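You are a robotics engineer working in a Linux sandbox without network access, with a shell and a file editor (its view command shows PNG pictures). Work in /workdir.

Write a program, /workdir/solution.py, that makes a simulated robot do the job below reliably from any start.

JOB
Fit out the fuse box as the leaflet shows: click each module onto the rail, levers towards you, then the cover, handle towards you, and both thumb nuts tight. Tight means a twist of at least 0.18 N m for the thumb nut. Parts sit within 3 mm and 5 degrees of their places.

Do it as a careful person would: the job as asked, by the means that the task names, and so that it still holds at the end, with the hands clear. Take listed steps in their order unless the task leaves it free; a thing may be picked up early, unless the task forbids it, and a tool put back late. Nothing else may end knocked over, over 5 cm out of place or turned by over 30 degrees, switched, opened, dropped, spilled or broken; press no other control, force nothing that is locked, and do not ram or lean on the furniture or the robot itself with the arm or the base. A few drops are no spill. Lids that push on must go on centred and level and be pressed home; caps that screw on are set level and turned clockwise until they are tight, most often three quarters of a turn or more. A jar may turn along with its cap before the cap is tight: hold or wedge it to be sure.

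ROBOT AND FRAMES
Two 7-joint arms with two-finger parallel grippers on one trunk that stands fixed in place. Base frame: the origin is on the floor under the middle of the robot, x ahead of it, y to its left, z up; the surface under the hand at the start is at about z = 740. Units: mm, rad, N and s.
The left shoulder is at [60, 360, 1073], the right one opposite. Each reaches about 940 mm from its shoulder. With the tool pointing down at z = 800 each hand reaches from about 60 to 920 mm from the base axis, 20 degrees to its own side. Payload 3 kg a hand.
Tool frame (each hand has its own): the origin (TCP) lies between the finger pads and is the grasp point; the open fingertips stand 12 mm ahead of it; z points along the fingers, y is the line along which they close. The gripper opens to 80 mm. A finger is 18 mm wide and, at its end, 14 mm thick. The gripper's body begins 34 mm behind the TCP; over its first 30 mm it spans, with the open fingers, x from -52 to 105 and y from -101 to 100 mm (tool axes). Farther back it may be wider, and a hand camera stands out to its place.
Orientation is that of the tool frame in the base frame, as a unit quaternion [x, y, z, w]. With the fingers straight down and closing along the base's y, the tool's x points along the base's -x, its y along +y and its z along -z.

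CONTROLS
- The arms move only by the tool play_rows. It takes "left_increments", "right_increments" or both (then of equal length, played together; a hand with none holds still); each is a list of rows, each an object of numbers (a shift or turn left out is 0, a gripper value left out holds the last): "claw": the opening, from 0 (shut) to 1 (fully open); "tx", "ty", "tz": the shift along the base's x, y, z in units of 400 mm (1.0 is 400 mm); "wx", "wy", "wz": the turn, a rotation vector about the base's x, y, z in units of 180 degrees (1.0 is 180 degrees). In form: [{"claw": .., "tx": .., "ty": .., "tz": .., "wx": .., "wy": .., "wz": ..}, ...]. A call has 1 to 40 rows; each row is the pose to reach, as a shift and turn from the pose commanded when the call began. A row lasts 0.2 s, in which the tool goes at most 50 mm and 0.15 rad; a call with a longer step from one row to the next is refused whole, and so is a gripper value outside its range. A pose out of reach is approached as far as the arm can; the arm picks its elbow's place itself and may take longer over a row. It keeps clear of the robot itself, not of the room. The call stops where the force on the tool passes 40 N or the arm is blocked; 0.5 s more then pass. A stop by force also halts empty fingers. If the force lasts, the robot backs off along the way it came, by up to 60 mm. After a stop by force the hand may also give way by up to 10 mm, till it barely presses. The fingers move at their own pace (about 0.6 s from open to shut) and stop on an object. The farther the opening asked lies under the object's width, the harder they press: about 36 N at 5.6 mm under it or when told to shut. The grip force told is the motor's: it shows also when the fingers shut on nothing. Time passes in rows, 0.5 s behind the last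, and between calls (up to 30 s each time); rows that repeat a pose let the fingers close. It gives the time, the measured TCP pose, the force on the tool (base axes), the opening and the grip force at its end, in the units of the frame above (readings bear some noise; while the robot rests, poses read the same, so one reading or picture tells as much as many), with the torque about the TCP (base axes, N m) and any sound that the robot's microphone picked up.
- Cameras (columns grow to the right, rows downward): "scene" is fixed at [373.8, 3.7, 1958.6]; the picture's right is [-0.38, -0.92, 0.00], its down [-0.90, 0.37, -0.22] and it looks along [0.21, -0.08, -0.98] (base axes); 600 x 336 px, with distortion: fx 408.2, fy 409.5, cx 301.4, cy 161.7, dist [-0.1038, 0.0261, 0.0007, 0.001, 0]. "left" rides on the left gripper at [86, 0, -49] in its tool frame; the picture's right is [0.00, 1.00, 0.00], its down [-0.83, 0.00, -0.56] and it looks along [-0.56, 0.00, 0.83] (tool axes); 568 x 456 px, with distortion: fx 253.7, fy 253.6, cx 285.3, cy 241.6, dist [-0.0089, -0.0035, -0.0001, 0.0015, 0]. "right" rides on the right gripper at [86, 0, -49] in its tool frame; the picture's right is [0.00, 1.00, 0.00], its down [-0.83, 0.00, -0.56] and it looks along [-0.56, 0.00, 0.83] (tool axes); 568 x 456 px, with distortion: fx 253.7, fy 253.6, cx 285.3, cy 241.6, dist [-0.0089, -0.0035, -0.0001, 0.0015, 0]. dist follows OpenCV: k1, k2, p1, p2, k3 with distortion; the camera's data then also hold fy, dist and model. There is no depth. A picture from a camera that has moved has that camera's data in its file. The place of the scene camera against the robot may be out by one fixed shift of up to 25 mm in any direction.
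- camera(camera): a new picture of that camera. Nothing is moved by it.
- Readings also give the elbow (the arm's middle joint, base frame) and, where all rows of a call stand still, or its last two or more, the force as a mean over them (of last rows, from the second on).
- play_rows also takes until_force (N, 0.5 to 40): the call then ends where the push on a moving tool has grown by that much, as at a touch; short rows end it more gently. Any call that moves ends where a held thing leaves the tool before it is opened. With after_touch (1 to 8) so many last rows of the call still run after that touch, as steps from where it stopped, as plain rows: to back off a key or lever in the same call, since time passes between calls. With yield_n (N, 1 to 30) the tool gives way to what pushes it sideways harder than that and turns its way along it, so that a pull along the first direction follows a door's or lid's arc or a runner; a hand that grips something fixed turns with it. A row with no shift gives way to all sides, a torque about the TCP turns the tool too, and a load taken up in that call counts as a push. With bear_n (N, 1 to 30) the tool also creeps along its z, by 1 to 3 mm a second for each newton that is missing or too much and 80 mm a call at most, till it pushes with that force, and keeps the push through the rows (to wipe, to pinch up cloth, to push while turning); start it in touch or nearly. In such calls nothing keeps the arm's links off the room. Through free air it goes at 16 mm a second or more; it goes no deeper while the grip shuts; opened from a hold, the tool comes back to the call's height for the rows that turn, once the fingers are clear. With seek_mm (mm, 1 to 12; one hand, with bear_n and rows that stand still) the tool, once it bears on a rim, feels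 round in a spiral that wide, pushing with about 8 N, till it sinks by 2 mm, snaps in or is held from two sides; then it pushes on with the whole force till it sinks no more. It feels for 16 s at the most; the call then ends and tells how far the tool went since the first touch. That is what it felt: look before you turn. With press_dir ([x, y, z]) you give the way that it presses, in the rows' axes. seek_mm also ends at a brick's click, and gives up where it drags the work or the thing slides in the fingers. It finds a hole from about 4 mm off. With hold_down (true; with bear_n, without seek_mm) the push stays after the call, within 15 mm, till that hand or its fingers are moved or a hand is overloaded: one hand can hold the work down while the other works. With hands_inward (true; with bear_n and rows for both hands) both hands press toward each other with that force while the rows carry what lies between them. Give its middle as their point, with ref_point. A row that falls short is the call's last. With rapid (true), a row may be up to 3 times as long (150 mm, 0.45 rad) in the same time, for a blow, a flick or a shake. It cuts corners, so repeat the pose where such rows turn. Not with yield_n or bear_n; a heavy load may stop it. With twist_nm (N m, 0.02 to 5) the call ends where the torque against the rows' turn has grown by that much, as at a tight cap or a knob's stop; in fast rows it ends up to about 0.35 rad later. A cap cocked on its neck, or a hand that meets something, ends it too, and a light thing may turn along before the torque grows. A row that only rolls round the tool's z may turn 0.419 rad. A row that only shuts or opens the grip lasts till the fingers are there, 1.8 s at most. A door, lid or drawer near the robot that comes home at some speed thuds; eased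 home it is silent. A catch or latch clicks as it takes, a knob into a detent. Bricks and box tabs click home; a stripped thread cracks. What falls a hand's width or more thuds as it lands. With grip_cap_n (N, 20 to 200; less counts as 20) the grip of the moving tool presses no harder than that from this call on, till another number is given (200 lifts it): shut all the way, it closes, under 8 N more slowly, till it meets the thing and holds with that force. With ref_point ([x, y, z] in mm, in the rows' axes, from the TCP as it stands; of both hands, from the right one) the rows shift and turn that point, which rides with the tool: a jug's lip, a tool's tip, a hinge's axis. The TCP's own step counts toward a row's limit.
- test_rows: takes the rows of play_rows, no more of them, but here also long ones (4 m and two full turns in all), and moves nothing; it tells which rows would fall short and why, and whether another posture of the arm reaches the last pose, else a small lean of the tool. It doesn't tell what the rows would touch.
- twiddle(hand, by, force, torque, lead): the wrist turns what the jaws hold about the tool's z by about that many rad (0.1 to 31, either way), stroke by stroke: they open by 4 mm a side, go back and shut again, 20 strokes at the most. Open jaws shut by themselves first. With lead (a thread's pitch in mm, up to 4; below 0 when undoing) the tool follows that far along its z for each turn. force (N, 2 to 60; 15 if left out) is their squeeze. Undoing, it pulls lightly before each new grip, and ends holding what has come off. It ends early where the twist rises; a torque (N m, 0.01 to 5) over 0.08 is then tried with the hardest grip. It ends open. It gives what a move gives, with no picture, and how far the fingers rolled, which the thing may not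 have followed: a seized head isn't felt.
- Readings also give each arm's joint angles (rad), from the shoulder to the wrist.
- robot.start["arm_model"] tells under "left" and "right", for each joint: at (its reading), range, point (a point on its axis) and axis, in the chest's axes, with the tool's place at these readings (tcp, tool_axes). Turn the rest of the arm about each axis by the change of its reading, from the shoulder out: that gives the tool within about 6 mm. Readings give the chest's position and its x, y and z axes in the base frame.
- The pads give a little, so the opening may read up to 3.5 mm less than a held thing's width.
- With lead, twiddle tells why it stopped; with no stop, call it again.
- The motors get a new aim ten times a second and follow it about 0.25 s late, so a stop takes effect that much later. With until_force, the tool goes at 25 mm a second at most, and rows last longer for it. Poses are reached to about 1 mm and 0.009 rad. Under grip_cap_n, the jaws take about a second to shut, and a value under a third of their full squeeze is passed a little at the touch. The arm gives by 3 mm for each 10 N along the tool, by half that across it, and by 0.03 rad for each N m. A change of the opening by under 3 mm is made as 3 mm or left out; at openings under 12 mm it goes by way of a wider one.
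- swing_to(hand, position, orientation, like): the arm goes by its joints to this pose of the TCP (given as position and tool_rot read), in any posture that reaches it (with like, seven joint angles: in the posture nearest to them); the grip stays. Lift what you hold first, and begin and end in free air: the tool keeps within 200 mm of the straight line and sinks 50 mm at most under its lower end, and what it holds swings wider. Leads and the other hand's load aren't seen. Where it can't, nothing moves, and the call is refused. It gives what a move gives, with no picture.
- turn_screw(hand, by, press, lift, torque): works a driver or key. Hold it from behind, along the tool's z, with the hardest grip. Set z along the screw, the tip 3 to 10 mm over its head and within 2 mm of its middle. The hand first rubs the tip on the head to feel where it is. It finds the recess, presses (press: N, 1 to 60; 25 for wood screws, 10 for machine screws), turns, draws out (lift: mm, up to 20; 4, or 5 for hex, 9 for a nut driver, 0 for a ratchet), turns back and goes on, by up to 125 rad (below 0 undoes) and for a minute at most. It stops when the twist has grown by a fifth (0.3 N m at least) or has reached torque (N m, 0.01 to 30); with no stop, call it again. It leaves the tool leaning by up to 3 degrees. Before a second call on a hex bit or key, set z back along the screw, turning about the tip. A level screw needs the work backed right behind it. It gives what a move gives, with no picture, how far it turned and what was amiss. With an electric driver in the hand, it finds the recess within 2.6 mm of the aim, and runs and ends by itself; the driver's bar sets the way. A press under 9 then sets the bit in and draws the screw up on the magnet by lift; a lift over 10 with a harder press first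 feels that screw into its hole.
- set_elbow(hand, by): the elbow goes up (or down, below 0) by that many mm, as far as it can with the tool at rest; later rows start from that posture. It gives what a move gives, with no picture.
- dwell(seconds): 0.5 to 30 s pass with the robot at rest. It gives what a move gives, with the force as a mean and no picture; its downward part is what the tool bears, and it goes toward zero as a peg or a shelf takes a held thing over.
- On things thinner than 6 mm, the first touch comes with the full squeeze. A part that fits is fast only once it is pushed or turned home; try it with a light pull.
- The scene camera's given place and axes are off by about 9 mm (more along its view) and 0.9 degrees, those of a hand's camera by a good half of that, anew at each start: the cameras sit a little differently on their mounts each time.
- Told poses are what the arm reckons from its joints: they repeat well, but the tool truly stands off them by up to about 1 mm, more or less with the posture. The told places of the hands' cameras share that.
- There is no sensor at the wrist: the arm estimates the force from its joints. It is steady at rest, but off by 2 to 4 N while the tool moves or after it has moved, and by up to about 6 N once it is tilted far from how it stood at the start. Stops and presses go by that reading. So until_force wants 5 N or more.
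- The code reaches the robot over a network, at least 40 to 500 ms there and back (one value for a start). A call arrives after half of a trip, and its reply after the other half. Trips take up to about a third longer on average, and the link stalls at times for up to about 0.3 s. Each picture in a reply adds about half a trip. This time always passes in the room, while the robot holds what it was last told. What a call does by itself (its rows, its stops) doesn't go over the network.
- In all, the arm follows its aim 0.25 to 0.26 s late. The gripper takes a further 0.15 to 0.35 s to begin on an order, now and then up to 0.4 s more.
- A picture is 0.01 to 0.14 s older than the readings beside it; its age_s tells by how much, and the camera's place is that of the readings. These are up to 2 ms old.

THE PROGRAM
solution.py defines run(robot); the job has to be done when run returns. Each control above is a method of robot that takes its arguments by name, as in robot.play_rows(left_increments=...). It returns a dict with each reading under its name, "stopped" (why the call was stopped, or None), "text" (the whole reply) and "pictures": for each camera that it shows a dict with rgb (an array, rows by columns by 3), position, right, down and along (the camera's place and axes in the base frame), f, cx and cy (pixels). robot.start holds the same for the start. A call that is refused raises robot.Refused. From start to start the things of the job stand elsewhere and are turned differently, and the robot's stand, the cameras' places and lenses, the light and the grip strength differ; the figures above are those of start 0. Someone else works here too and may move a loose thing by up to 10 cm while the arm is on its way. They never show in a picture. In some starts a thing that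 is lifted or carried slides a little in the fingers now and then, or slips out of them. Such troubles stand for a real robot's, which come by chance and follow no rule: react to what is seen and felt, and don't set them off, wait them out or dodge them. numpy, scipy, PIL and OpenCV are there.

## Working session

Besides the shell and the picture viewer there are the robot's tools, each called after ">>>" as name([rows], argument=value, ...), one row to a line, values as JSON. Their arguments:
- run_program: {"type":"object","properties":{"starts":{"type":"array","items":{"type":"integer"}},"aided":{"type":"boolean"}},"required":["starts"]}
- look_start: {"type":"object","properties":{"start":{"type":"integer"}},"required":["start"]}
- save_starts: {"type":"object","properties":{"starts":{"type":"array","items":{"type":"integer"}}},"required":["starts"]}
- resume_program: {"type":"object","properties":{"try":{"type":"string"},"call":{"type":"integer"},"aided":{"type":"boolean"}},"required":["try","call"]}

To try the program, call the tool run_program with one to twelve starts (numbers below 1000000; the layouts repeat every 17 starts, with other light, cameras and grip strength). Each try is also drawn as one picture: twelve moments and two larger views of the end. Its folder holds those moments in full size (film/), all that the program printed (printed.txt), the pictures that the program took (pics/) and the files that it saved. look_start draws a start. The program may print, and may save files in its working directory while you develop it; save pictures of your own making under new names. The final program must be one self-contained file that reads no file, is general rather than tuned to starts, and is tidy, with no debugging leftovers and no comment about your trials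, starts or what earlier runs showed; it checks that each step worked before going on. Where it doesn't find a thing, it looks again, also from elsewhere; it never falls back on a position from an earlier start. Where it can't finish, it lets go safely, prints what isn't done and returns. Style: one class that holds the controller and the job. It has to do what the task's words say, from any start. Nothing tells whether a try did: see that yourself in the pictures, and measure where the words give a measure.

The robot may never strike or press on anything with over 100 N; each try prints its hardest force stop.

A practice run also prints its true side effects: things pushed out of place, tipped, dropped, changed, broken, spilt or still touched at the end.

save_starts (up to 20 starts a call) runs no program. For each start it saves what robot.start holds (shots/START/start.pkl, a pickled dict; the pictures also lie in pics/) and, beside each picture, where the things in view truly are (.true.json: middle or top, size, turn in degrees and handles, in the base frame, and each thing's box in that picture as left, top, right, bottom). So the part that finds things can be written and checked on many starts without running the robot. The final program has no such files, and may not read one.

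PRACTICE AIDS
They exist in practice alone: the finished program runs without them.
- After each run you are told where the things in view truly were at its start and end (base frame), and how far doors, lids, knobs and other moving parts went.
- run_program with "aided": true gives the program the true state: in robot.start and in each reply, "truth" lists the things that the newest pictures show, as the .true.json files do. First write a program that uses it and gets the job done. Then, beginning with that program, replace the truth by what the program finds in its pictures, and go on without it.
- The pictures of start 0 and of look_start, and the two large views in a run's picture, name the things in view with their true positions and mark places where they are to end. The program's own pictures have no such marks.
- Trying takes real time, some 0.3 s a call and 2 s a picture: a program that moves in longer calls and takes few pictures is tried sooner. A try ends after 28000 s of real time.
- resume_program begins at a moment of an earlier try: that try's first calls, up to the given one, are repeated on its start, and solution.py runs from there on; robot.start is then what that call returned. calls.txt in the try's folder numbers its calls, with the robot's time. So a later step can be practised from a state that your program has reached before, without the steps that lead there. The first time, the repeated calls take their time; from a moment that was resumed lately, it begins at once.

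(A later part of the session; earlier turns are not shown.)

>>> run_program(starts=[17,18,20,23,26,28,30,32], aided=true)

```text
start 17: the program ran to its end; ended at 1413 s after 739 calls; force stops 3, the hardest at 40 N; side effects: none; picture: runs/035_start17/film.png
truly, at the start (base frame, mm): fuse box case middle [675.0, -170.0, 779.0], turned -90.0 degrees; fuse box cover middle [715.0, -539.0, 755.0], turned -92.0 degrees; red isolator middle [733.0, 70.0, 784.0], turned -90.0 degrees; grey trip switch middle [853.0, 278.0, 758.0], turned 43.0 degrees; black breaker middle [617.0, 145.0, 784.0], turned -90.0 degrees; purple breaker middle [733.0, 123.0, 784.0], turned -90.0 degrees; blue breaker middle [617.0, 61.0, 784.0], turned -90.0 degrees; orange breaker middle [617.0, 229.0, 784.0], turned -90.0 degrees; yellow breaker middle [733.0, 167.0, 784.0], turned -90.0 degrees; green breaker middle [617.0, 187.0, 784.0], turned -90.0 degrees; blank module middle [518.0, 325.0, 749.0], turned 143.0 degrees; thumb nut middle [487.0, -443.0, 748.0], turned 175.0 degrees; thumb nut middle [511.0, -328.0, 748.0], turned 69.0 degrees; breaker holder middle [675.0, 145.0, 752.0], turned -90.0 degrees
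truly, at the end (base frame, mm): fuse box case middle [675.0, -170.0, 779.0], turned -90.0 degrees; fuse box cover middle [715.0, -539.0, 755.0], turned -92.0 degrees; red isolator middle [733.0, 70.0, 784.0], turned -90.0 degrees; grey trip switch middle [853.0, 278.0, 758.0], turned 43.0 degrees; black breaker middle [675.0, -152.0, 797.0], turned -90.0 degrees; purple breaker middle [674.0, -170.0, 797.0], turned -90.0 degrees; blue breaker middle [675.0, -187.0, 797.0], turned -90.0 degrees; orange breaker middle [675.0, -205.0, 797.0], turned -90.0 degrees; yellow breaker middle [674.0, -223.0, 797.0], turned -90.0 degrees; green breaker middle [417.0, 9.0, 749.0], turned -33.0 degrees; blank module middle [518.0, 325.0, 749.0], turned 143.0 degrees; thumb nut middle [487.0, -443.0, 748.0], turned 175.0 degrees; thumb nut middle [511.0, -328.0, 748.0], turned 69.0 degrees
    > l [ 400.  560. 1050.] miss [ 0.1 -0.8  0.7 -0.   0.   0.1] F [ 1.1  2.2 -0.6] w 79.6 swing [-0.53 -0.45 -0.    2.58 -0.    1.   -0.53] got [-0.52 -0.45 -0.01  2.58 -0.01  1.   -0.52] 
      > r [ 400.6 -558.5 1050. ] miss [-1.  -1.   0.1  0.   0.   0. ] F [0.  1.7 0.4] w 60.0 
      > r [ 636.2 -284.6  920. ] miss [ 0.   0.7 -0.5 -0.1 -0.1  0.2] F [1.3 0.6 2.1] w 60.0 swing [ 0.14  0.24  0.    2.26 -0.47  0.43 -0.45] got [ 0.14  0.24 -0.    2.26 -0.47  0.43 -0.45] 
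    found green 0.85 0.2 [ 653.  -260.3  790.3] [-0.48  0.83  0.3 ] 46 of 1
      > r [ 635.7 -284.2  868.3] miss [-0.6 -0.8  0.9 -0.1 -0.  -0.1] F [0.7 0.2 0.8] w 60.0 
    found green 0.91 0.08 [ 653.5 -260.7  790.2] [-0.48  0.82  0.3 ] 46 of 1
      > r [ 648.4 -291.4  825.5] miss [ 1.1 -0.2 -0.2 -0.1 -0.  -0.1] F [1.  1.2 1.3] w 60.0 {'until_force': 8}
      > r [ 649.5 -291.6  825.3] miss [-1.   0.5 -0.1  0.3  0.3  0. ] F [1.1 0.7 0.6] w 45.6 
      > r [ 648.5 -291.1  855.2] miss [ 0.1 -0.4 -0.7  0.   0.  -0.1] F [0.5 1.5 0.3] w 45.6 
      > r [ 648.6 -291.5  920. ] miss [ 0.1 -0.2  0.1  0.   0.2 -0. ] F [2.5 1.2 0. ] w 45.6 
      > r [385.3 -10.8 920. ] miss [-0.1 -0.   0.5  0.2  0.1 -0.2] F [2.6 1.9 0.7] w 45.6 swing [ 0.88  0.03  0.    2.48 -0.52  0.64  0.31] got [ 0.77  0.03  0.11  2.48 -0.52  0.64  0.31] 
      > r [385.2 -10.8 740. ] miss [ 0.3  0.3 24.7  0.2 -0.5  0.3] F [1.2 0.3 2.1] w 45.6 {'until_force': 8} stopped in row 34 (right hand): the force on the tool changed by as much as was asked; the commanded pose now lies on the row's line, as far along as the tool g
      > r [385.2 -10.8 740. ] miss [ 0.1  1.3 24.7  0.  -0.1  0.3] F [0.5 0.2 0.3] w 45.6 {'until_force': 8} stopped in row 2 (right hand): the force on the tool changed by as much as was asked; the commanded pose now lies on the row's line, as far along as the tool go
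      > r [385.3  -9.5 764.7] miss [-0.2 -1.8  0.1 -0.1  0.2  0.1] F [ 0.7 -0.2  0.1] w 59.6 
      > r [373.5  -4.7 815.8] miss [ 0.5  0.4  0.1  0.1 -0.1 -0.1] F [ 0.6  0.5 -0.3] w 59.7 
WORKED FREE True
== green 1408.7
== grey 1408.7
== grey 1408.7
== green 1408.7
== green 1408.7
== grey 1408.7
== grey 1408.7
ALL IN False ['black', 'purple', 'blue', 'orange', 'yellow']
      > r [374.   -4.3 920. ] miss [-0.5 -0.2  0.  -0.3 -0.2  0.1] F [0.1 0.4 0. ] w 79.8 
      > r [ 400. -560. 1050.] miss [ 0.3 -0.2 -0.3  0.   0.  -0.2] F [1.4 0.  1.2] w 79.8 swing [-0.53 -0.45 -0.    2.58  0.    1.   -0.53] got [-0.52 -0.44 -0.01  2.58 -0.01  1.   -0.53]

start 18: the program ran to its end; ended at 1122 s after 717 calls; force stops 4, the hardest at 43 N; side effects: none; picture: runs/035_start18/film.png
truly, at the start (base frame, mm): fuse box case middle [710.0, 7.0, 779.0], turned -90.0 degrees; fuse box cover middle [814.0, -428.0, 755.0], turned -127.0 degrees; red isolator middle [768.0, 247.0, 784.0], turned -90.0 degrees; grey trip switch middle [902.0, 449.0, 758.0], turned 169.0 degrees; black breaker middle [652.0, 322.0, 784.0], turned -90.0 degrees; purple breaker middle [768.0, 300.0, 784.0], turned -90.0 degrees; blue breaker middle [652.0, 238.0, 784.0], turned -90.0 degrees; orange breaker middle [652.0, 406.0, 784.0], turned -90.0 degrees; yellow breaker middle [768.0, 344.0, 784.0], turned -90.0 degrees; green breaker middle [652.0, 364.0, 784.0], turned -90.0 degrees; blank module middle [497.0, 254.0, 749.0], turned 97.0 degrees; thumb nut middle [504.0, -208.0, 748.0], turned 54.0 degrees; thumb nut middle [617.0, -236.0, 748.0], turned 18.0 degrees; breaker holder middle [710.0, 322.0, 752.0], turned -90.0 degrees
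truly, at the end (base frame, mm): fuse box case middle [710.0, 7.0, 779.0], turned -90.0 degrees; fuse box cover middle [814.0, -428.0, 755.0], turned -127.0 degrees; red isolator middle [710.0, 88.0, 797.0], turned -90.0 degrees; grey trip switch middle [710.0, 51.0, 797.0], turned -90.0 degrees; black breaker middle [710.0, 25.0, 797.0], turned -90.0 degrees; purple breaker middle [710.0, 7.0, 797.0], turned -90.0 degrees; blue breaker middle [710.0, -11.0, 797.0], turned -90.0 degrees; orange breaker middle [710.0, -29.0, 797.0], turned -90.0 degrees; yellow breaker middle [710.0, -47.0, 797.0], turned -90.0 degrees; green breaker middle [710.0, -65.0, 797.0], turned -90.0 degrees; blank module middle [711.0, -83.0, 793.0], turned 90.0 degrees; thumb nut middle [504.0, -208.0, 748.0], turned 54.0 degrees; thumb nut middle [617.0, -236.0, 748.0], turned 18.0 degrees
2.5] w 45 lean 12 yaw -90 posture [639.  56. -12.] cost 1.54
    via [37. 33. 29. 26. 22. 18. 16. 15. 15. 17. 19. 21. 23.] [648.06  86.09 982.58] 2.706460064443902e-05
      > l [648.1  86.1 982.6] miss [-0.1  0.3  0.1  0.1 -0.2 -0.1] F [-1.5  0.5  0.6] w 44.7 swing [ 0.38  0.4   0.    1.75  0.25  1.02 -1.42] got [ 0.39  0.4  -0.01  1.76  0.25  1.02 -1.43] 
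      > l [711.   89.3 920. ] miss [ 0.9  0.2 -0.3  0.  -0.   0. ] F [-0.3  1.7  0.2] w 44.7 swing [ 0.44  0.7   0.    1.42 -0.21  1.12 -1.03] got [ 0.43  0.7   0.01  1.42 -0.22  1.13 -1.03] 
      > l [711.   89.3 911.5] miss [-1.4 -0.   0.4 -0.   0.2 -0.1] F [-0.4 -0.6  1.1] w 44.7 
      > l [711.   89.3 911.5] miss [ 0.4 -0.6 -0.  -0.   0.2 -0.1] F [-2.8 -1.2  2.6] w 44.7 
    grip red 0.92 [78, 84, 84, 83, 85, 35, 82, 48, 36, 84, 85, 30] [ 1.45  0.17  0.61 -0.12  1.99  0.02]
    case 0.91 228 [710.51   6.96 740.02] 0.03
      > l [710.4  90.2 835.8] miss [-0.3  0.5 -0.2 -0.1 -0.1  0.2] F [0.7 0.9 0.9] w 44.7 {'until_force': 8}
    still 0.9
      > l [710.4  87.7 829.8] miss [-0.2 -0.1 -0.4 -0.1  0.1  0.2] F [-2.3 -0.3  1. ] w 44.7 
      > l [710.4  87.7 826.4] miss [-0.2 -0.8  1.6  0.2  0.  -0.4] F [-3.1 -0.2  1.7] w 44.7 
      > l [710.4  87.7 825. ] miss [-0.  -0.1  2.2 -0.2  0.1  0. ] F [-4.9  1.6  8.8] w 44.7 
      > l [710.4  87.7 824.2] miss [-0.  -0.5  2.7  0.1  0.1 -0.1] F [-6.6  1.1 12.2] w 44.7 
      > l [710.4  87.7 823.9] miss [ 0.3 -0.5  1.6  0.1  0.2  0. ] F [-8.1  1.2 15.5] w 44.7 
      > l [710.4  87.7 822.5] miss [-0.4  0.   0.7 -0.2 -0.4 -0.2] F [-7.8 -0.5 14.9] w 44.7 
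      > l [710.4  87.7 820.2] miss [ 0.2 -0.4  1.4  0.1  0.2  0.3] F [-9.9 -1.8 17.5] w 44.7  heard: snap
    pressed -0.24 True
      > l [710.4  85.2 831.8] miss [  0.1   2.1 -10.2  -0.   -0.3   0.3] F [-1.2 -2.8 -1.8] w 44.7 
      > l [710.5  87.3 821.6] miss [ 0.3 -0.1  0.9  0.3 -0.1 -0.4] F [-0.4 -0.6  3.3] w 57.8 
      > l [710.8  79.  874.7] miss [ 0.4  0.1 -0.5  0.   0.   0. ] F [-1.5  0.9  0.5] w 57.8 
    case 0.83 451 [710.38   6.94 739.59] 0.04
    seated red 0.97 [ 0.28 -0.31 -0.01 -0.41 -0.25  0.16]
[1117 s] Fitted: red.
ALL IN True ['black', 'purple', 'blue', 'orange', 'yellow', 'green', 'blank', 'grey', 'red']
      > l [711.2  79.1 920. ] miss [-0.7  0.2 -0.1  0.   0.   0. ] F [-0.3 -0.1  1.4] w 79.8 
      > l [ 400.  560. 1050.] miss [-0.6  0.5  0.6  0.2  0.   0. ] F [ 0.2  1.5 -0.4] w 79.8 swing [-0.53 -0.45 -0.    2.58 -0.    1.   -0.53] got [-0.52 -0.45 -0.01  2.58 -0.01  1.   -0.53]

start 20: the program ran to its end; ended at 1358 s after 693 calls; force stops 2, the hardest at 40 N; side effects: none; picture: runs/035_start20/film.png
truly, at the start (base frame, mm): fuse box case middle [745.0, -99.0, 779.0], turned -90.0 degrees; fuse box cover middle [808.0, -471.0, 755.0], turned -91.0 degrees; red isolator middle [798.0, 146.0, 784.0], turned -88.0 degrees; grey trip switch middle [569.0, 389.0, 758.0], turned 94.0 degrees; black breaker middle [680.0, 217.0, 784.0], turned -88.0 degrees; purple breaker middle [797.0, 199.0, 784.0], turned -88.0 degrees; blue breaker middle [683.0, 133.0, 784.0], turned -88.0 degrees; orange breaker middle [678.0, 301.0, 784.0], turned -88.0 degrees; yellow breaker middle [795.0, 243.0, 784.0], turned -88.0 degrees; green breaker middle [679.0, 259.0, 784.0], turned -88.0 degrees; blank module middle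 [503.0, 19.0, 749.0], turned 106.0 degrees; thumb nut middle [524.0, -338.0, 748.0], turned 1.0 degrees; thumb nut middle [593.0, -372.0, 748.0], turned -45.0 degrees; breaker holder middle [738.0, 219.0, 752.0], turned -88.0 degrees
truly, at the end (base frame, mm): fuse box case middle [745.0, -99.0, 779.0], turned -90.0 degrees; fuse box cover middle [808.0, -471.0, 755.0], turned -91.0 degrees; red isolator middle [798.0, 146.0, 784.0], turned -88.0 degrees; grey trip switch middle [569.0, 389.0, 758.0], turned 94.0 degrees; black breaker middle [746.0, -81.0, 797.0], turned -90.0 degrees; purple breaker middle [746.0, -99.0, 797.0], turned -90.0 degrees; blue breaker middle [746.0, -117.0, 797.0], turned -90.0 degrees; orange breaker middle [746.0, -135.0, 797.0], turned -90.0 degrees; yellow breaker middle [746.0, -153.0, 797.0], turned -90.0 degrees; green breaker middle [746.0, -171.0, 797.0], turned -90.0 degrees; blank module middle [503.0, 19.0, 749.0], turned 106.0 degrees; thumb nut middle [524.0, -338.0, 748.0], turned 1.0 degrees; thumb nut middle [593.0, -372.0, 748.0], turned -45.0 degrees
.65 -0.01  1.51  0.01  0.98 -1.32] 
      > r [ 745.8 -177.7  910. ] miss [-0.4  0.4 -0.2  0.1  0.   0.1] F [ 0.3 -1.1  0.2] w 44.6 
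      > r [ 745.8 -177.7  910. ] miss [-0.4  0.3 -0.3  0.1  0.   0.1] F [ 0.3 -1.2  0.1] w 44.6 
    grip green 0.86 [53, 49, 47, 49, 48, 49, 47, 22, 17, 37, 1, 10] [-0.1   0.34  0.02  0.    0.33 -0.07]
    case 0.89 260 [745.22 -99.18 740.04] -0.08
      > r [ 745.5 -177.2  834.2] miss [ 0.5 -0.5  0.6 -0.3  0.2 -0.2] F [-0.5 -0.2 -2. ] w 44.6 {'until_force': 8}
    still 0.81
      > r [ 745.5 -174.7  828.2] miss [-0.2  0.2 -0.  -0.1 -0.4 -0.2] F [-2.1 -1.1 -1. ] w 44.6 
      > r [ 745.5 -174.7  825.2] miss [ 0.5 -0.2  1.8  0.2 -0.  -0.2] F [-2.5 -1.5  2.2] w 44.6 
      > r [ 745.5 -174.7  824. ] miss [ 0.5  0.5  2.5 -0.2  0.1 -0. ] F [-2.3 -1.7  5.6] w 44.6 
      > r [ 745.5 -174.7  823.5] miss [ 0.6  0.4  2.5 -0.2 -0.  -0. ] F [-3.3 -1.1  9.4] w 44.6 
      > r [ 745.5 -174.7  823. ] miss [ 0.4 -0.5  1.9  0.6 -0.3 -0. ] F [-3.5 -0.9 12.6] w 44.6 
      > r [ 745.5 -174.7  821.9] miss [ 0.4  0.3  2.8 -0.1 -0.1 -0. ] F [-3.8 -1.4 16.3] w 44.6 
      > r [ 745.5 -174.7  821.7] miss [ 0.8  0.2  2.4 -0.1 -0.1 -0. ] F [-2.3 -1.5 20.8] w 44.6 
      > r [ 745.5 -174.7  821.1] miss [ 0.9  0.3  2.5 -0.2 -0.  -0. ] F [-3.4 -1.5 25.9] w 44.6 
      > r [ 745.5 -174.7  820.6] miss [ 0.8 -0.   2.5  0.2 -0.  -0. ] F [-2.2 -1.  29.1] w 44.6 
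      > r [ 745.5 -174.7  820.1] miss [ 0.7 -0.   2.9  0.2 -0.  -0. ] F [-1.8 -1.5 33.8] w 44.6 
      > r [ 745.5 -174.7  820. ] miss [ 0.2  0.5 -0.5  0.  -0.2  0.2] F [-5.3  0.   1. ] w 44.8  heard: snap stopped in row 2 (right hand): the force on the tool passed its limit at 40 N (the readings are from after the stop); the commanded pose is now the measured one
      > r [ 745.7 -174.2  819.5] miss [0. 0. 0. 0. 0. 0.] F [-1.  -0.5 -1.1] w 58.0 
      > r [ 745.6 -174.5  872.5] miss [ 0.3 -0.2 -0.1  0.  -0.2 -0. ] F [-0.5 -1.  -0.5] w 58.0 
    case 0.82 509 [745.24 -99.41 740.47] -0.11
    seated green 0.98 [ 0.4   0.62  0.04  0.55 -0.08 -0.05]
== green 1352.4
== grey 1352.4
== grey 1352.4
== green 1352.4
== green 1352.4
== grey 1352.4
== grey 1352.4
ALL IN False ['black', 'purple', 'blue', 'orange', 'yellow']
      > r [ 745.9 -174.7  920. ] miss [ 0.3 -0.2 -0.2  0.   0.   0. ] F [-1.  -1.  -0.5] w 80.0 
      > r [ 400. -560. 1050.] miss [-0.7  0.   0.3  0.2 -0.1  0. ] F [ 0.1  0.2 -1.2] w 80.0 swing [-0.53 -0.45 -0.    2.58 -0.    1.   -0.53] got [-0.51 -0.45 -0.02  2.58 -0.01  1.   -0.53]

start 23: the program ran to its end; ended at 1443 s after 812 calls; force stops 1, the hardest at 40 N; side effects: none; picture: runs/035_start23/film.png
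truly, at the start (base frame, mm): fuse box case middle [781.0, -64.0, 779.0], turned -90.0 degrees; fuse box cover middle [892.0, -506.0, 755.0], turned 169.0 degrees; red isolator middle [735.0, 184.0, 784.0], turned -84.0 degrees; grey trip switch middle [893.0, 446.0, 758.0], turned 118.0 degrees; black breaker middle [612.0, 246.0, 784.0], turned -84.0 degrees; purple breaker middle [729.0, 237.0, 784.0], turned -84.0 degrees; blue breaker middle [621.0, 163.0, 784.0], turned -84.0 degrees; orange breaker middle [602.0, 330.0, 784.0], turned -84.0 degrees; yellow breaker middle [724.0, 281.0, 784.0], turned -84.0 degrees; green breaker middle [607.0, 288.0, 784.0], turned -84.0 degrees; blank module middle [616.0, 204.0, 781.0], turned -84.0 degrees; thumb nut middle [605.0, -282.0, 748.0], turned -151.0 degrees; thumb nut middle [530.0, -278.0, 748.0], turned 120.0 degrees; breaker holder middle [669.0, 253.0, 752.0], turned -84.0 degrees
truly, at the end (base frame, mm): fuse box case middle [781.0, -64.0, 779.0], turned -90.0 degrees; fuse box cover middle [892.0, -506.0, 755.0], turned 169.0 degrees; red isolator middle [509.0, 0.0, 778.0], turned -97.0 degrees; grey trip switch middle [781.0, -19.0, 798.0], turned -90.0 degrees; black breaker middle [781.0, -46.0, 797.0], turned -90.0 degrees; purple breaker middle [781.0, -64.0, 797.0], turned -90.0 degrees; blue breaker middle [780.0, -82.0, 797.0], turned -90.0 degrees; orange breaker middle [781.0, -99.0, 797.0], turned -90.0 degrees; yellow breaker middle [753.0, -161.0, 774.0], turned 0.0 degrees; green breaker middle [607.0, 288.0, 784.0], turned -84.0 degrees; blank module middle [616.0, 204.0, 781.0], turned -84.0 degrees; thumb nut middle [605.0, -282.0, 748.0], turned -151.0 degrees; thumb nut middle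 [530.0, -278.0, 748.0], turned 120.0 degrees
2 left part [570. -80. 740.] [0. 0. 1.] grip [ 0.   0.6 62.6] w 45 lean 12 yaw -90 posture [566.  30. -21.] cost 0.27
      1 left part [781.  17. 759.] [0. 0. 1.] grip [ 0.   0.6 62.6] w 45 lean 12 yaw -90 posture [695.  56. -29.] cost 2.81
      > r [ 620.1 -478.8  980.1] miss [ 0.3 -1.1  0.   0.   0.   0. ] F [ 0.1 -1.7  0.5] w 57.6 
      > r [781.5 -55.4 933.3] miss [ 0.1 -1.3 -0.1  0.  -0.   0.1] F [-0.8 -1.7  1.3] w 57.6 swing [ 0.33  0.82  0.    1.26  0.51  0.95 -1.42] got [ 0.33  0.82 -0.01  1.26  0.52  0.96 -1.43] 
    found red 0.65 0.29 [782.  -34.  828.5] [-0.    0.01  1.  ] -7 of 18
      > r [779.9 -54.9 932.8] miss [0.1 1.1 0.4 0.1 0.2 0. ] F [ 0.6 -2.4  0.4] w 57.6 
    found red 0.56 0.29 [781.8 -33.9 828.9] [-0.  0.  1.] -8 of 18
      > r [781.8 -35.4 892.5] miss [-0.8  0.4 -0.7 -0.3 -0.3  0.1] F [ 0.4 -2.4  1.6] w 57.6 {'until_force': 8}
      > r [781.  -35.  891.8] miss [ 0.1 -0.2  0.2 -0.1  0.1 -0.1] F [ 0.2 -2.4  1.4] w 45.1 
      > r [781.1 -35.2 922. ] miss [ 0.5  0.1 -0.1 -0.1  0.1  0.1] F [ 1.  -1.6 -3.3] w 45.0 
      > r [781.6 -35.1 921.9] miss [ 0.   0.1 -0.1  0.1 -0.1 -0.1] F [ 1.  -1.5 -3.2] w 45.0 
      > r [509.8  -1.2 920. ] miss [-0.   0.1 -0.4 -0.3  0.2 -0.2] F [ 1.  -1.2 -2.5] w 45.0 swing [ 0.67  0.22  0.    2.28  0.78  0.43 -1.45] got [ 0.6   0.22  0.06  2.28  0.75  0.42 -1.43] 
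      > r [509.8  -1.1 740. ] miss [ 0.6 -0.1 64.   0.   0.   0. ] F [ 0.  -0.9 -1.4] w 45.0 {'until_force': 8} stopped in row 25 (right hand): the force on the tool changed by as much as was asked; the commanded pose now lies on the row's line, as far along as the tool g
      > r [509.8  -1.1 740. ] miss [ 0.9  0.  64.   0.2 -0.   0.1] F [-0.5 -1.2 -0.8] w 45.0 {'until_force': 8} stopped in row 2 (right hand): the force on the tool changed by as much as was asked; the commanded pose now lies on the row's line, as far along as the tool go
      > r [510.7  -1.1 804. ] miss [-0.9  0.1 -0.1 -0.1 -0.1 -0.1] F [ 0.3 -0.6 -0.1] w 58.0 
      > r [507.2 -19.6 852.8] miss [-0.6 -0.3  0.3  0.   0.   0. ] F [ 0.6 -1.2 -0.2] w 58.0 
== red 1438.5
== yellow 1438.5
== yellow 1438.5
== red 1438.5
== red 1438.5
ALL IN False ['black', 'purple', 'blue', 'orange', 'grey']
      > r [506.6 -19.9 920. ] miss [ 0.3  0.1 -0.3 -0.  -0.   0.1] F [ 0.7 -0.2 -0.3] w 80.0 
      > r [ 400. -560. 1050.] miss [ 0.5  0.5  0.4 -0.  -0.2  0.1] F [-0.5  0.9 -0.3] w 80.0 swing [-0.53 -0.44 -0.    2.58  0.    1.   -0.53] got [-0.51 -0.45 -0.02  2.58 -0.01  1.   -0.53]

start 26: the program ran to its end; ended at 1502 s after 826 calls; force stops 0; side effects: none; picture: runs/035_start26/film.png
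truly, at the start (base frame, mm): fuse box case middle [781.0, -205.0, 779.0], turned -90.0 degrees; fuse box cover middle [855.0, -626.0, 755.0], turned -120.0 degrees; red isolator middle [824.0, 50.0, 784.0], turned -91.0 degrees; grey trip switch middle [858.0, 332.0, 758.0], turned -96.0 degrees; black breaker middle [709.0, 127.0, 784.0], turned -91.0 degrees; purple breaker middle [825.0, 103.0, 784.0], turned -91.0 degrees; blue breaker middle [708.0, 43.0, 784.0], turned -91.0 degrees; orange breaker middle [710.0, 211.0, 784.0], turned -91.0 degrees; yellow breaker middle [825.0, 147.0, 784.0], turned -91.0 degrees; green breaker middle [710.0, 169.0, 784.0], turned -91.0 degrees; blank module middle [587.0, 90.0, 749.0], turned 136.0 degrees; thumb nut middle [673.0, -480.0, 748.0], turned -155.0 degrees; thumb nut middle [707.0, -536.0, 748.0], turned -29.0 degrees; breaker holder middle [767.0, 126.0, 752.0], turned -91.0 degrees
truly, at the end (base frame, mm): fuse box case middle [781.0, -205.0, 779.0], turned -90.0 degrees; fuse box cover middle [855.0, -626.0, 755.0], turned -120.0 degrees; red isolator middle [824.0, 50.0, 784.0], turned -91.0 degrees; grey trip switch middle [858.0, 332.0, 758.0], turned -96.0 degrees; black breaker middle [781.0, -187.0, 797.0], turned -90.0 degrees; purple breaker middle [781.0, -205.0, 797.0], turned -90.0 degrees; blue breaker middle [781.0, -223.0, 797.0], turned -90.0 degrees; orange breaker middle [781.0, -241.0, 797.0], turned -90.0 degrees; yellow breaker middle [781.0, -259.0, 797.0], turned -90.0 degrees; green breaker middle [781.0, -277.0, 797.0], turned -90.0 degrees; blank module middle [500.0, 14.0, 749.0], turned -76.0 degrees; thumb nut middle [673.0, -480.0, 748.0], turned -155.0 degrees; thumb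 nut middle [707.0, -536.0, 748.0], turned -29.0 degrees
24 yaw -264 posture [598.  29. -11.] cost 0.31
      1 right part [ 781. -295.  759.] [0. 0. 1.] grip [ 0.  -3.6 62.6] w 45 lean 12 yaw -270 posture [636.  49. -53.] cost 2.06
      > r [ 603.  -476.3  954.1] miss [ 0.2  0.2  0.  -0.1  0.1  0. ] F [-0.4  2.2 -0.7] w 58.0 
      > r [ 771.8 -287.1  920. ] miss [-0.2  0.2 -0.5 -0.1 -0.2  0.2] F [ 0.8  0.3 -0.2] w 58.0 swing [ 0.14  0.57  0.    1.74 -0.55  0.62 -1.08] got [ 0.14  0.57  0.    1.74 -0.56  0.61 -1.08] 
    found blank 0.75 0.18 [ 805.4 -324.7  773.5] [ 0.3  -0.48  0.82] 6 of 7
      > r [ 771.6 -284.7  867.3] miss [ 0.5 -0.6 -0.   0.2  0.2  0. ] F [-0.7 -0.6 -0.3] w 58.0 
    found blank 0.8 0.14 [ 805.3 -324.9  773.1] [ 0.3  -0.49  0.82] 6 of 1
      > r [ 785.9 -298.   826.3] miss [ 0.  -0.4  0.2 -0.  -0.2 -0.2] F [ 1.2 -0.6 -0.2] w 58.0 {'until_force': 8}
      > r [ 785.9 -298.4  826.5] miss [-0.1  0.1  0.  -0.1 -0.1 -0. ] F [ 1.3 -0.7 -0.4] w 44.3 
      > r [ 785.8 -298.3  856.5] miss [-0.4  0.6 -0.5  0.1  0.1  0. ] F [ 0.5 -1.  -0.8] w 44.3 
      > r [ 785.4 -297.7  920. ] miss [ 0.4 -0.5  0.2 -0.1  0.1 -0. ] F [ 0.3 -0.5 -0.4] w 44.3 
      > r [501.   10.2 920. ] miss [-0.7 -0.7 -0.1 -0.1  0.1 -0.1] F [ 0.8 -1.2  0.1] w 44.3 swing [ 0.79  0.3  -0.    2.1  -0.62  0.83 -0.38] got [ 0.77  0.3   0.03  2.1  -0.63  0.83 -0.38] 
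      > r [500.3   9.5 740. ] miss [ 0.8  0.5 68.4  0.   0.   0. ] F [-0.5 -0.4  2.5] w 44.3 {'until_force': 8} stopped in row 24 (right hand): the force on the tool changed by as much as was asked; the commanded pose now lies on the row's line, as far along as the tool g
      > r [500.3   9.5 740. ] miss [ 1.   0.7 68.   0.   0.   0. ] F [ 0.2 -0.6  0.4] w 44.3 {'until_force': 8} stopped in row 2 (right hand): the force on the tool changed by as much as was asked; the commanded pose now lies on the row's line, as far along as the tool go
      > r [501.3  10.2 808. ] miss [0. 0. 0. 0. 0. 0.] F [ 0.3 -0.6  0.7] w 58.1 
      > r [487.3  23.4 856.7] miss [-0.4  0.1  0.2  0.1  0.1  0.1] F [ 1.1 -0.2 -1.4] w 58.1 
== blank 1496.6
== grey 1496.6
== grey 1496.6
== blank 1496.6
== blank 1496.6
== grey 1496.6
== grey 1496.6
ALL IN False ['black', 'purple', 'blue', 'orange', 'yellow', 'green']
      > r [486.9  23.5 920. ] miss [ 0.  -0.7 -0.5  0.   0.   0. ] F [ 1.1 -0.6 -0.1] w 80.0 
      > r [ 400. -560. 1050.] miss [ 0.1 -0.3 -0.2 -0.   0.   0.2] F [-1.1  1.5 -1.5] w 80.0 swing [-0.53 -0.45 -0.    2.58  0.    1.   -0.53] got [-0.51 -0.45 -0.02  2.58 -0.01  1.   -0.53]

start 28: the program ran to its end; ended at 1410 s after 806 calls; force stops 3, the hardest at 40 N; side effects: none; picture: runs/035_start28/film.png
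truly, at the start (base frame, mm): fuse box case middle [745.0, -28.0, 779.0], turned -90.0 degrees; fuse box cover middle [844.0, -482.0, 755.0], turned -90.0 degrees; red isolator middle [794.0, 228.0, 784.0], turned -81.0 degrees; grey trip switch middle [667.0, 509.0, 758.0], turned -15.0 degrees; black breaker middle [668.0, 284.0, 784.0], turned -81.0 degrees; purple breaker middle [786.0, 280.0, 784.0], turned -81.0 degrees; blue breaker middle [681.0, 201.0, 784.0], turned -81.0 degrees; orange breaker middle [655.0, 367.0, 784.0], turned -81.0 degrees; yellow breaker middle [779.0, 324.0, 784.0], turned -81.0 degrees; green breaker middle [662.0, 326.0, 784.0], turned -81.0 degrees; blank module middle [458.0, 194.0, 749.0], turned 123.0 degrees; thumb nut middle [554.0, -236.0, 748.0], turned -105.0 degrees; thumb nut middle [656.0, -339.0, 748.0], turned 36.0 degrees; breaker holder middle [725.0, 293.0, 752.0], turned -81.0 degrees
truly, at the end (base frame, mm): fuse box case middle [745.0, -28.0, 779.0], turned -90.0 degrees; fuse box cover middle [844.0, -482.0, 755.0], turned -90.0 degrees; red isolator middle [794.0, 228.0, 784.0], turned -81.0 degrees; grey trip switch middle [667.0, 509.0, 758.0], turned -15.0 degrees; black breaker middle [746.0, -10.0, 797.0], turned -90.0 degrees; purple breaker middle [746.0, -28.0, 797.0], turned -90.0 degrees; blue breaker middle [746.0, -46.0, 797.0], turned -90.0 degrees; orange breaker middle [746.0, -64.0, 797.0], turned -90.0 degrees; yellow breaker middle [478.0, -80.0, 749.0], turned -5.0 degrees; green breaker middle [662.0, 326.0, 784.0], turned -81.0 degrees; blank module middle [458.0, 194.0, 749.0], turned 123.0 degrees; thumb nut middle [554.0, -236.0, 748.0], turned -105.0 degrees; thumb nut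 middle [656.0, -339.0, 748.0], turned 36.0 degrees
2.6
      8 right part [510.   0. 740.] [0. 0. 1.] grip [ 0. -3. 61.] w 45 lean 0 yaw 0 posture [490.  29.  84.] cost 0.29
      1 right part [747. -83. 759.] [-0.  0.  1.] grip [ 0. -3. 61.] w 45 lean 0 yaw -270 posture [653.  52. -23.] cost 0.41
      > l [619.9 400.2 980.1] miss [-0.1  0.  -0.2  0.2  0.2 -0. ] F [ 0.4  1.6 -1.3] w 57.6 
      > l [477.    3.5 920. ] miss [-0.1 -0.4  0.2 -0.2 -0.  -0. ] F [0.5 1.7 0.4] w 57.6 swing [ 0.71  0.17  0.    2.34 -0.31  0.46  0.9 ] got [ 0.66  0.17  0.06  2.34 -0.32  0.46  0.91] 
    found yellow 0.95 0.72 [547.1  -2.3 748.5] [-0. -1. -0.] 85 of 1
      > l [476.8   3.4 800.3] miss [ 0.4  0.8  0.2 -0.1  0.   0.1] F [0.6 0.1 0.5] w 57.6 
    found yellow 0.84 0.5 [548.3  -1.8 748.6] [ 0. -1.  0.] 86 of 1
      > l [488.    2.8 756.5] miss [-0.4 -0.2 -0.7  0.  -0.  -0.1] F [-0.4 -0.3 -0.8] w 57.6 {'until_force': 8}
      > l [487.6   2.6 755.8] miss [-0.3 -0.3 -0.1  0.2 -0.1 -0.1] F [0.5 1.9 0.1] w 44.4 
      > l [487.3   2.3 785.7] miss [0.4 0.2 0.6 0.  0.  0. ] F [ 1.8  1.1 -2.5] w 44.4 
      > l [487.7   2.5 920. ] miss [-0.1  0.6  0.2  0.   0.1 -0. ] F [ 1.  -1.2 -2. ] w 44.4 
      > l [456.5 -78.2 920. ] miss [ 0.1  0.2 -0.5  0.   0.   0. ] F [ 1.   2.6 -2.1] w 44.4 swing [ 0.85  0.28  0.    2.17 -0.31  0.55  1.02] got [ 0.86  0.28 -0.01  2.17 -0.31  0.55  1.02] 
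      > l [456.6 -78.  740. ] miss [ 0.1 -0.8 16.  -0.  -0.1  0. ] F [0.6 1.  0.4] w 44.4 {'until_force': 8} stopped in row 35 (left hand): the force on the tool changed by as much as was asked; the commanded pose now lies on the row's line, as far along as the tool go
      > l [456.6 -78.  740. ] miss [-0.2 -0.5 15.9 -0.  -0.1  0. ] F [ 1.4  0.7 -0.1] w 44.4 {'until_force': 8} stopped in row 3 (left hand): the force on the tool changed by as much as was asked; the commanded pose now lies on the row's line, as far along as the tool got
      > l [456.4 -78.5 755.9] miss [0. 0. 0. 0. 0. 0.] F [ 1.6  1.  -0.5] w 57.6 
      > l [446.2 -77.9 807.7] miss [-0.6  0.6 -0.   0.   0.   0. ] F [0.7 0.  0. ] w 57.6 
== yellow 1405.2
== grey 1405.2
== grey 1405.2
== yellow 1405.2
== yellow 1405.2
== grey 1405.2
== grey 1405.2
ALL IN False ['black', 'purple', 'blue', 'orange']
      > l [445.6 -77.3 920. ] miss [ 0.1 -0.1 -0.2  0.   0.1 -0. ] F [ 0.   1.1 -2.2] w 79.5 
      > l [ 400.  560. 1050.] miss [-0.3  0.4  0.   0.1  0.   0.2] F [ 0.7  0.6 -0.6] w 79.5 swing [-0.53 -0.45 -0.    2.58 -0.    1.   -0.53] got [-0.52 -0.45 -0.01  2.58 -0.01  1.   -0.52]

start 30: the program ran to its end; ended at 1373 s after 793 calls; force stops 2, the hardest at 40 N; side effects: none; picture: runs/035_start30/film.png
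truly, at the start (base frame, mm): fuse box case middle [675.0, -28.0, 779.0], turned -90.0 degrees; fuse box cover middle [708.0, -416.0, 755.0], turned -93.0 degrees; red isolator middle [742.0, 238.0, 784.0], turned -82.0 degrees; grey trip switch middle [912.0, 413.0, 758.0], turned -28.0 degrees; black breaker middle [617.0, 296.0, 784.0], turned -82.0 degrees; purple breaker middle [735.0, 290.0, 784.0], turned -82.0 degrees; blue breaker middle [629.0, 212.0, 784.0], turned -82.0 degrees; orange breaker middle [605.0, 379.0, 784.0], turned -82.0 degrees; yellow breaker middle [729.0, 334.0, 784.0], turned -82.0 degrees; green breaker middle [611.0, 337.0, 784.0], turned -82.0 degrees; blank module middle [395.0, 229.0, 749.0], turned -40.0 degrees; thumb nut middle [527.0, -231.0, 748.0], turned -104.0 degrees; thumb nut middle [439.0, -266.0, 748.0], turned 164.0 degrees; breaker holder middle [674.0, 304.0, 752.0], turned -82.0 degrees; leaflet middle [968.0, -28.0, 873.0], turned -90.0 degrees
truly, at the end (base frame, mm): fuse box case middle [675.0, -28.0, 779.0], turned -90.0 degrees; fuse box cover middle [708.0, -416.0, 755.0], turned -93.0 degrees; black breaker middle [675.0, -10.0, 797.0], turned -90.0 degrees; purple breaker middle [675.0, -28.0, 797.0], turned -90.0 degrees; blue breaker middle [675.0, -46.0, 797.0], turned -90.0 degrees; orange breaker middle [675.0, -64.0, 797.0], turned -90.0 degrees; yellow breaker middle [675.0, -82.0, 797.0], turned -90.0 degrees; green breaker middle [451.0, -1.0, 778.0], turned -90.0 degrees; blank module middle [395.0, 229.0, 749.0], turned -40.0 degrees; thumb nut middle [527.0, -231.0, 748.0], turned -104.0 degrees; thumb nut middle [439.0, -266.0, 748.0], turned 164.0 degrees
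.2  0.1] F [-2.4  0.2  1.6] w 79.7 
      > l [ 400.  560. 1050.] miss [-0.5  0.   0.6  0.2 -0.1  0.1] F [-1.9 -1.1 -2.1] w 79.7 swing [-0.53 -0.45 -0.    2.58  0.    1.   -0.53] got [-0.52 -0.45 -0.01  2.58 -0.01  1.   -0.52] 
      > r [ 400.1 -559.6 1049.9] miss [ 0.  -0.2 -0.1  0.   0.   0. ] F [ 0.7 -0.3 -0.3] w 57.9 
      > r [450.  -3. 920.] miss [ 0.3  0.7  0.4 -0.2 -0.1 -0.2] F [ 0.7 -0.5  0.8] w 57.9 swing [ 0.74  0.17  0.    2.29 -0.    0.69 -0.83] got [ 0.74  0.17  0.    2.29 -0.01  0.69 -0.82] 
    found green 0.97 0.4 [450.1   1.5 740. ] [-0.  0.  1.] 0 of 1
      > r [450.1  -1.5 846. ] miss [ 0.1 -0.8  0.1  0.5  0.1  0.3] F [ 1.3 -0.2  0.7] w 57.9 
    found green 0.9 0.35 [450.1   1.7 740. ] [0. 0. 1.] 0 of 1
      > r [450.1  -1.3 801. ] miss [ 0.1  0.2 -0.9 -0.3  0.   0.1] F [ 1.3 -0.9  0.3] w 57.9 {'until_force': 8}
      > r [450.2  -1.1 800.1] miss [-0.2 -0.2  0.3  0.  -0.  -0.3] F [ 0.3 -1.3  0.7] w 45.1 
      > r [450.   -1.3 830.4] miss [-0.2  0.1  0.6  0.   0.   0. ] F [-0.2  0.1 -0.9] w 45.1 
      > r [449.8  -1.2 920. ] miss [ 0.1  0.1 -0.9  0.1  0.1 -0. ] F [ 1.1 -0.3 -1. ] w 45.1 
      > r [450.  -3. 920.] miss [ 0.4  0.1  0.1 -0.1 -0.1  0. ] F [ 0.8  0.  -0.4] w 45.1 swing [ 0.74  0.17  0.    2.29 -0.    0.69 -0.82] got [ 0.71  0.17  0.04  2.29 -0.01  0.69 -0.82] 
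      > r [450.4  -2.9 740. ] miss [ 0.2  0.3 60.   0.   0.   0. ] F [-0.2 -0.4  1. ] w 45.1 {'until_force': 8} stopped in row 26 (right hand): the force on the tool changed by as much as was asked; the commanded pose now lies on the row's line, as far along as the tool g
      > r [450.4  -2.9 740. ] miss [ 0.  -0.2 59.9  0.   0.   0. ] F [-0.9 -0.8 -0.4] w 45.1 {'until_force': 8} stopped in row 2 (right hand): the force on the tool changed by as much as was asked; the commanded pose now lies on the row's line, as far along as the tool go
      > r [450.4  -3.1 799.9] miss [0.  0.1 0.  0.  0.  0. ] F [-0.6 -0.5 -0.8] w 57.9 
      > r [450.4  -2.7 852.9] miss [-0.4 -0.3  0.6  0.   0.   0. ] F [ 0.2 -0.4 -0.1] w 57.9 
== green 1368.4
== grey 1368.4
== grey 1368.4
== green 1368.4
== green 1368.4
== grey 1368.4
== grey 1368.4
ALL IN False ['black', 'purple', 'blue', 'orange', 'yellow']
      > r [450.  -3. 920.] miss [ 0.4  0.3 -0.6  0.   0.   0. ] F [ 0.2 -1.3  0. ] w 80.0 
      > r [ 400. -560. 1050.] miss [ 0.   0.4  0.1  0.  -0.2 -0.1] F [ 0.1  0.2 -1. ] w 80.0 swing [-0.53 -0.44 -0.    2.58  0.    1.   -0.53] got [-0.52 -0.45 -0.01  2.58 -0.01  1.   -0.52]

start 32: the program ran to its end; ended at 1428 s after 798 calls; force stops 0; side effects: none; picture: runs/035_start32/film.png
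truly, at the start (base frame, mm): fuse box case middle [675.0, -170.0, 779.0], turned -90.0 degrees; fuse box cover middle [810.0, -575.0, 755.0], turned 178.0 degrees; red isolator middle [823.0, 45.0, 758.0], turned 146.0 degrees; grey trip switch middle [779.0, 308.0, 758.0], turned 49.0 degrees; black breaker middle [620.0, 156.0, 784.0], turned -90.0 degrees; purple breaker middle [736.0, 134.0, 784.0], turned -90.0 degrees; blue breaker middle [620.0, 72.0, 784.0], turned -90.0 degrees; orange breaker middle [620.0, 240.0, 784.0], turned -90.0 degrees; yellow breaker middle [736.0, 178.0, 784.0], turned -90.0 degrees; green breaker middle [620.0, 198.0, 784.0], turned -90.0 degrees; blank module middle [435.0, 223.0, 749.0], turned 10.0 degrees; thumb nut middle [578.0, -504.0, 748.0], turned 163.0 degrees; thumb nut middle [613.0, -428.0, 748.0], turned 171.0 degrees; breaker holder middle [678.0, 156.0, 752.0], turned -90.0 degrees
truly, at the end (base frame, mm): fuse box case middle [675.0, -170.0, 779.0], turned -90.0 degrees; fuse box cover middle [810.0, -575.0, 755.0], turned 178.0 degrees; red isolator middle [823.0, 45.0, 758.0], turned 146.0 degrees; grey trip switch middle [419.0, 239.0, 758.0], turned 50.0 degrees; black breaker middle [675.0, -152.0, 797.0], turned -90.0 degrees; purple breaker middle [675.0, -170.0, 797.0], turned -90.0 degrees; blue breaker middle [675.0, -188.0, 797.0], turned -90.0 degrees; orange breaker middle [675.0, -206.0, 797.0], turned -90.0 degrees; yellow breaker middle [675.0, -224.0, 797.0], turned -90.0 degrees; green breaker middle [675.0, -242.0, 797.0], turned -90.0 degrees; blank module middle [615.0, -212.0, 796.0], turned 180.0 degrees; thumb nut middle [578.0, -504.0, 748.0], turned 163.0 degrees; thumb nut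 middle [613.0, -428.0, 748.0], turned 171.0 degrees
t 2.55
      48 right part [450. -80. 740.] [0. 0. 1.] grip [ 0.  0. 61.] w 45 lean 0 yaw 0 posture [397.  20.  81.] cost 0.22
      1 right part [ 675. -124.  759.] [-0. -0.  1.] grip [ 0.  0. 61.] w 45 lean 0 yaw 90 posture [572.  40. -24.] cost 0.1
      > l [619.7 400.  980.1] miss [ 0.2 -0.3  0.   0.1  0.1 -0.2] F [0.5 1.8 0.9] w 57.6 
      > l [758.1 282.9 920. ] miss [ 0.6 -0.1  0.2 -0.2  0.2 -0.1] F [0.3 2.5 0.9] w 57.6 swing [ 0.14  0.58  0.    1.68 -0.28  0.78  1.2 ] got [ 0.16  0.58 -0.02  1.68 -0.26  0.78  1.18] 
    found grey 0.92 0.53 [804.1 336.6 757.5] [ 0. -1.  0.] 140 of 1
      > l [758.4 282.8 807.3] miss [-0.2  0.8  0.6  0.1 -0.  -0.1] F [1.1 2.4 1.6] w 57.6 
    found grey 0.72 0.32 [804.  337.2 757.5] [0. 1. 0.] -40 of 1
      > l [764.9 291.1 763.4] miss [-0.3 -1.2 -0.8 -0.1  0.  -0. ] F [0.8 1.8 0.2] w 57.6 {'until_force': 8}
      > l [764.6 289.9 762.6] miss [-0.1 -0.1 -0.1 -0.  -0.   0.3] F [ 0.8  2.4 -0.2] w 45.0 
      > l [764.5 289.8 792.5] miss [-0.5  1.  -0.5  0.2  0.1  0. ] F [-0.2  2.3 -2. ] w 45.0 
      > l [764.  290.8 920. ] miss [-0.1 -0.1  0.1  0.1 -0.2 -0. ] F [ 0.1  1.4 -1.6] w 45.0 
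      > l [404.4 221.5 920. ] miss [ 0.4 -0.6  0.1 -0.   0.1  0. ] F [ 1.   1.6 -1.1] w 45.0 swing [ 0.19 -0.28  0.26  2.84 -0.3   0.53  1.57] got [ 0.19 -0.27  0.26  2.83 -0.3   0.54  1.57] 
      > l [404.8 220.9 740. ] miss [-0.3  0.4 22.5 -0.1 -0.  -0. ] F [-0.9  2.3  1.2] w 45.0 {'until_force': 8} stopped in row 34 (left hand): the force on the tool changed by as much as was asked; the commanded pose now lies on the row's line, as far along as the tool go
      > l [404.8 220.9 740. ] miss [-0.6  0.7 22.6  0.1  0.1 -0.1] F [ 0.4  0.8 -1.6] w 45.0 {'until_force': 8} stopped in row 2 (left hand): the force on the tool changed by as much as was asked; the commanded pose now lies on the row's line, as far along as the tool got
      > l [404.2 221.6 762.6] miss [ 0.1 -0.1  0.   0.   0.   0. ] F [0.5 0.3 0.4] w 58.0 
      > l [397.8 213.6 814.4] miss [-0.  -0.2 -0.4  0.   0.   0. ] F [-0.2  2.1 -0.7] w 58.0 
== grey 1422.8
== blank 1422.8
== blank 1422.8
== grey 1422.8
== grey 1422.8
ALL IN False ['black', 'purple', 'blue', 'orange', 'yellow', 'green']
      > l [397.8 213.4 920. ] miss [-0.3 -0.1  0.5  0.   0.   0. ] F [1.4 1.7 0.7] w 80.0 
      > l [ 400.  560. 1050.] miss [ 0.3 -0.2 -0.5  0.1 -0.1  0.2] F [ 0.4 -0.3  0.2] w 80.0 swing [-0.53 -0.45 -0.    2.58 -0.    1.   -0.53] got [-0.52 -0.45 -0.01  2.58 -0.01  1.   -0.52]
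```

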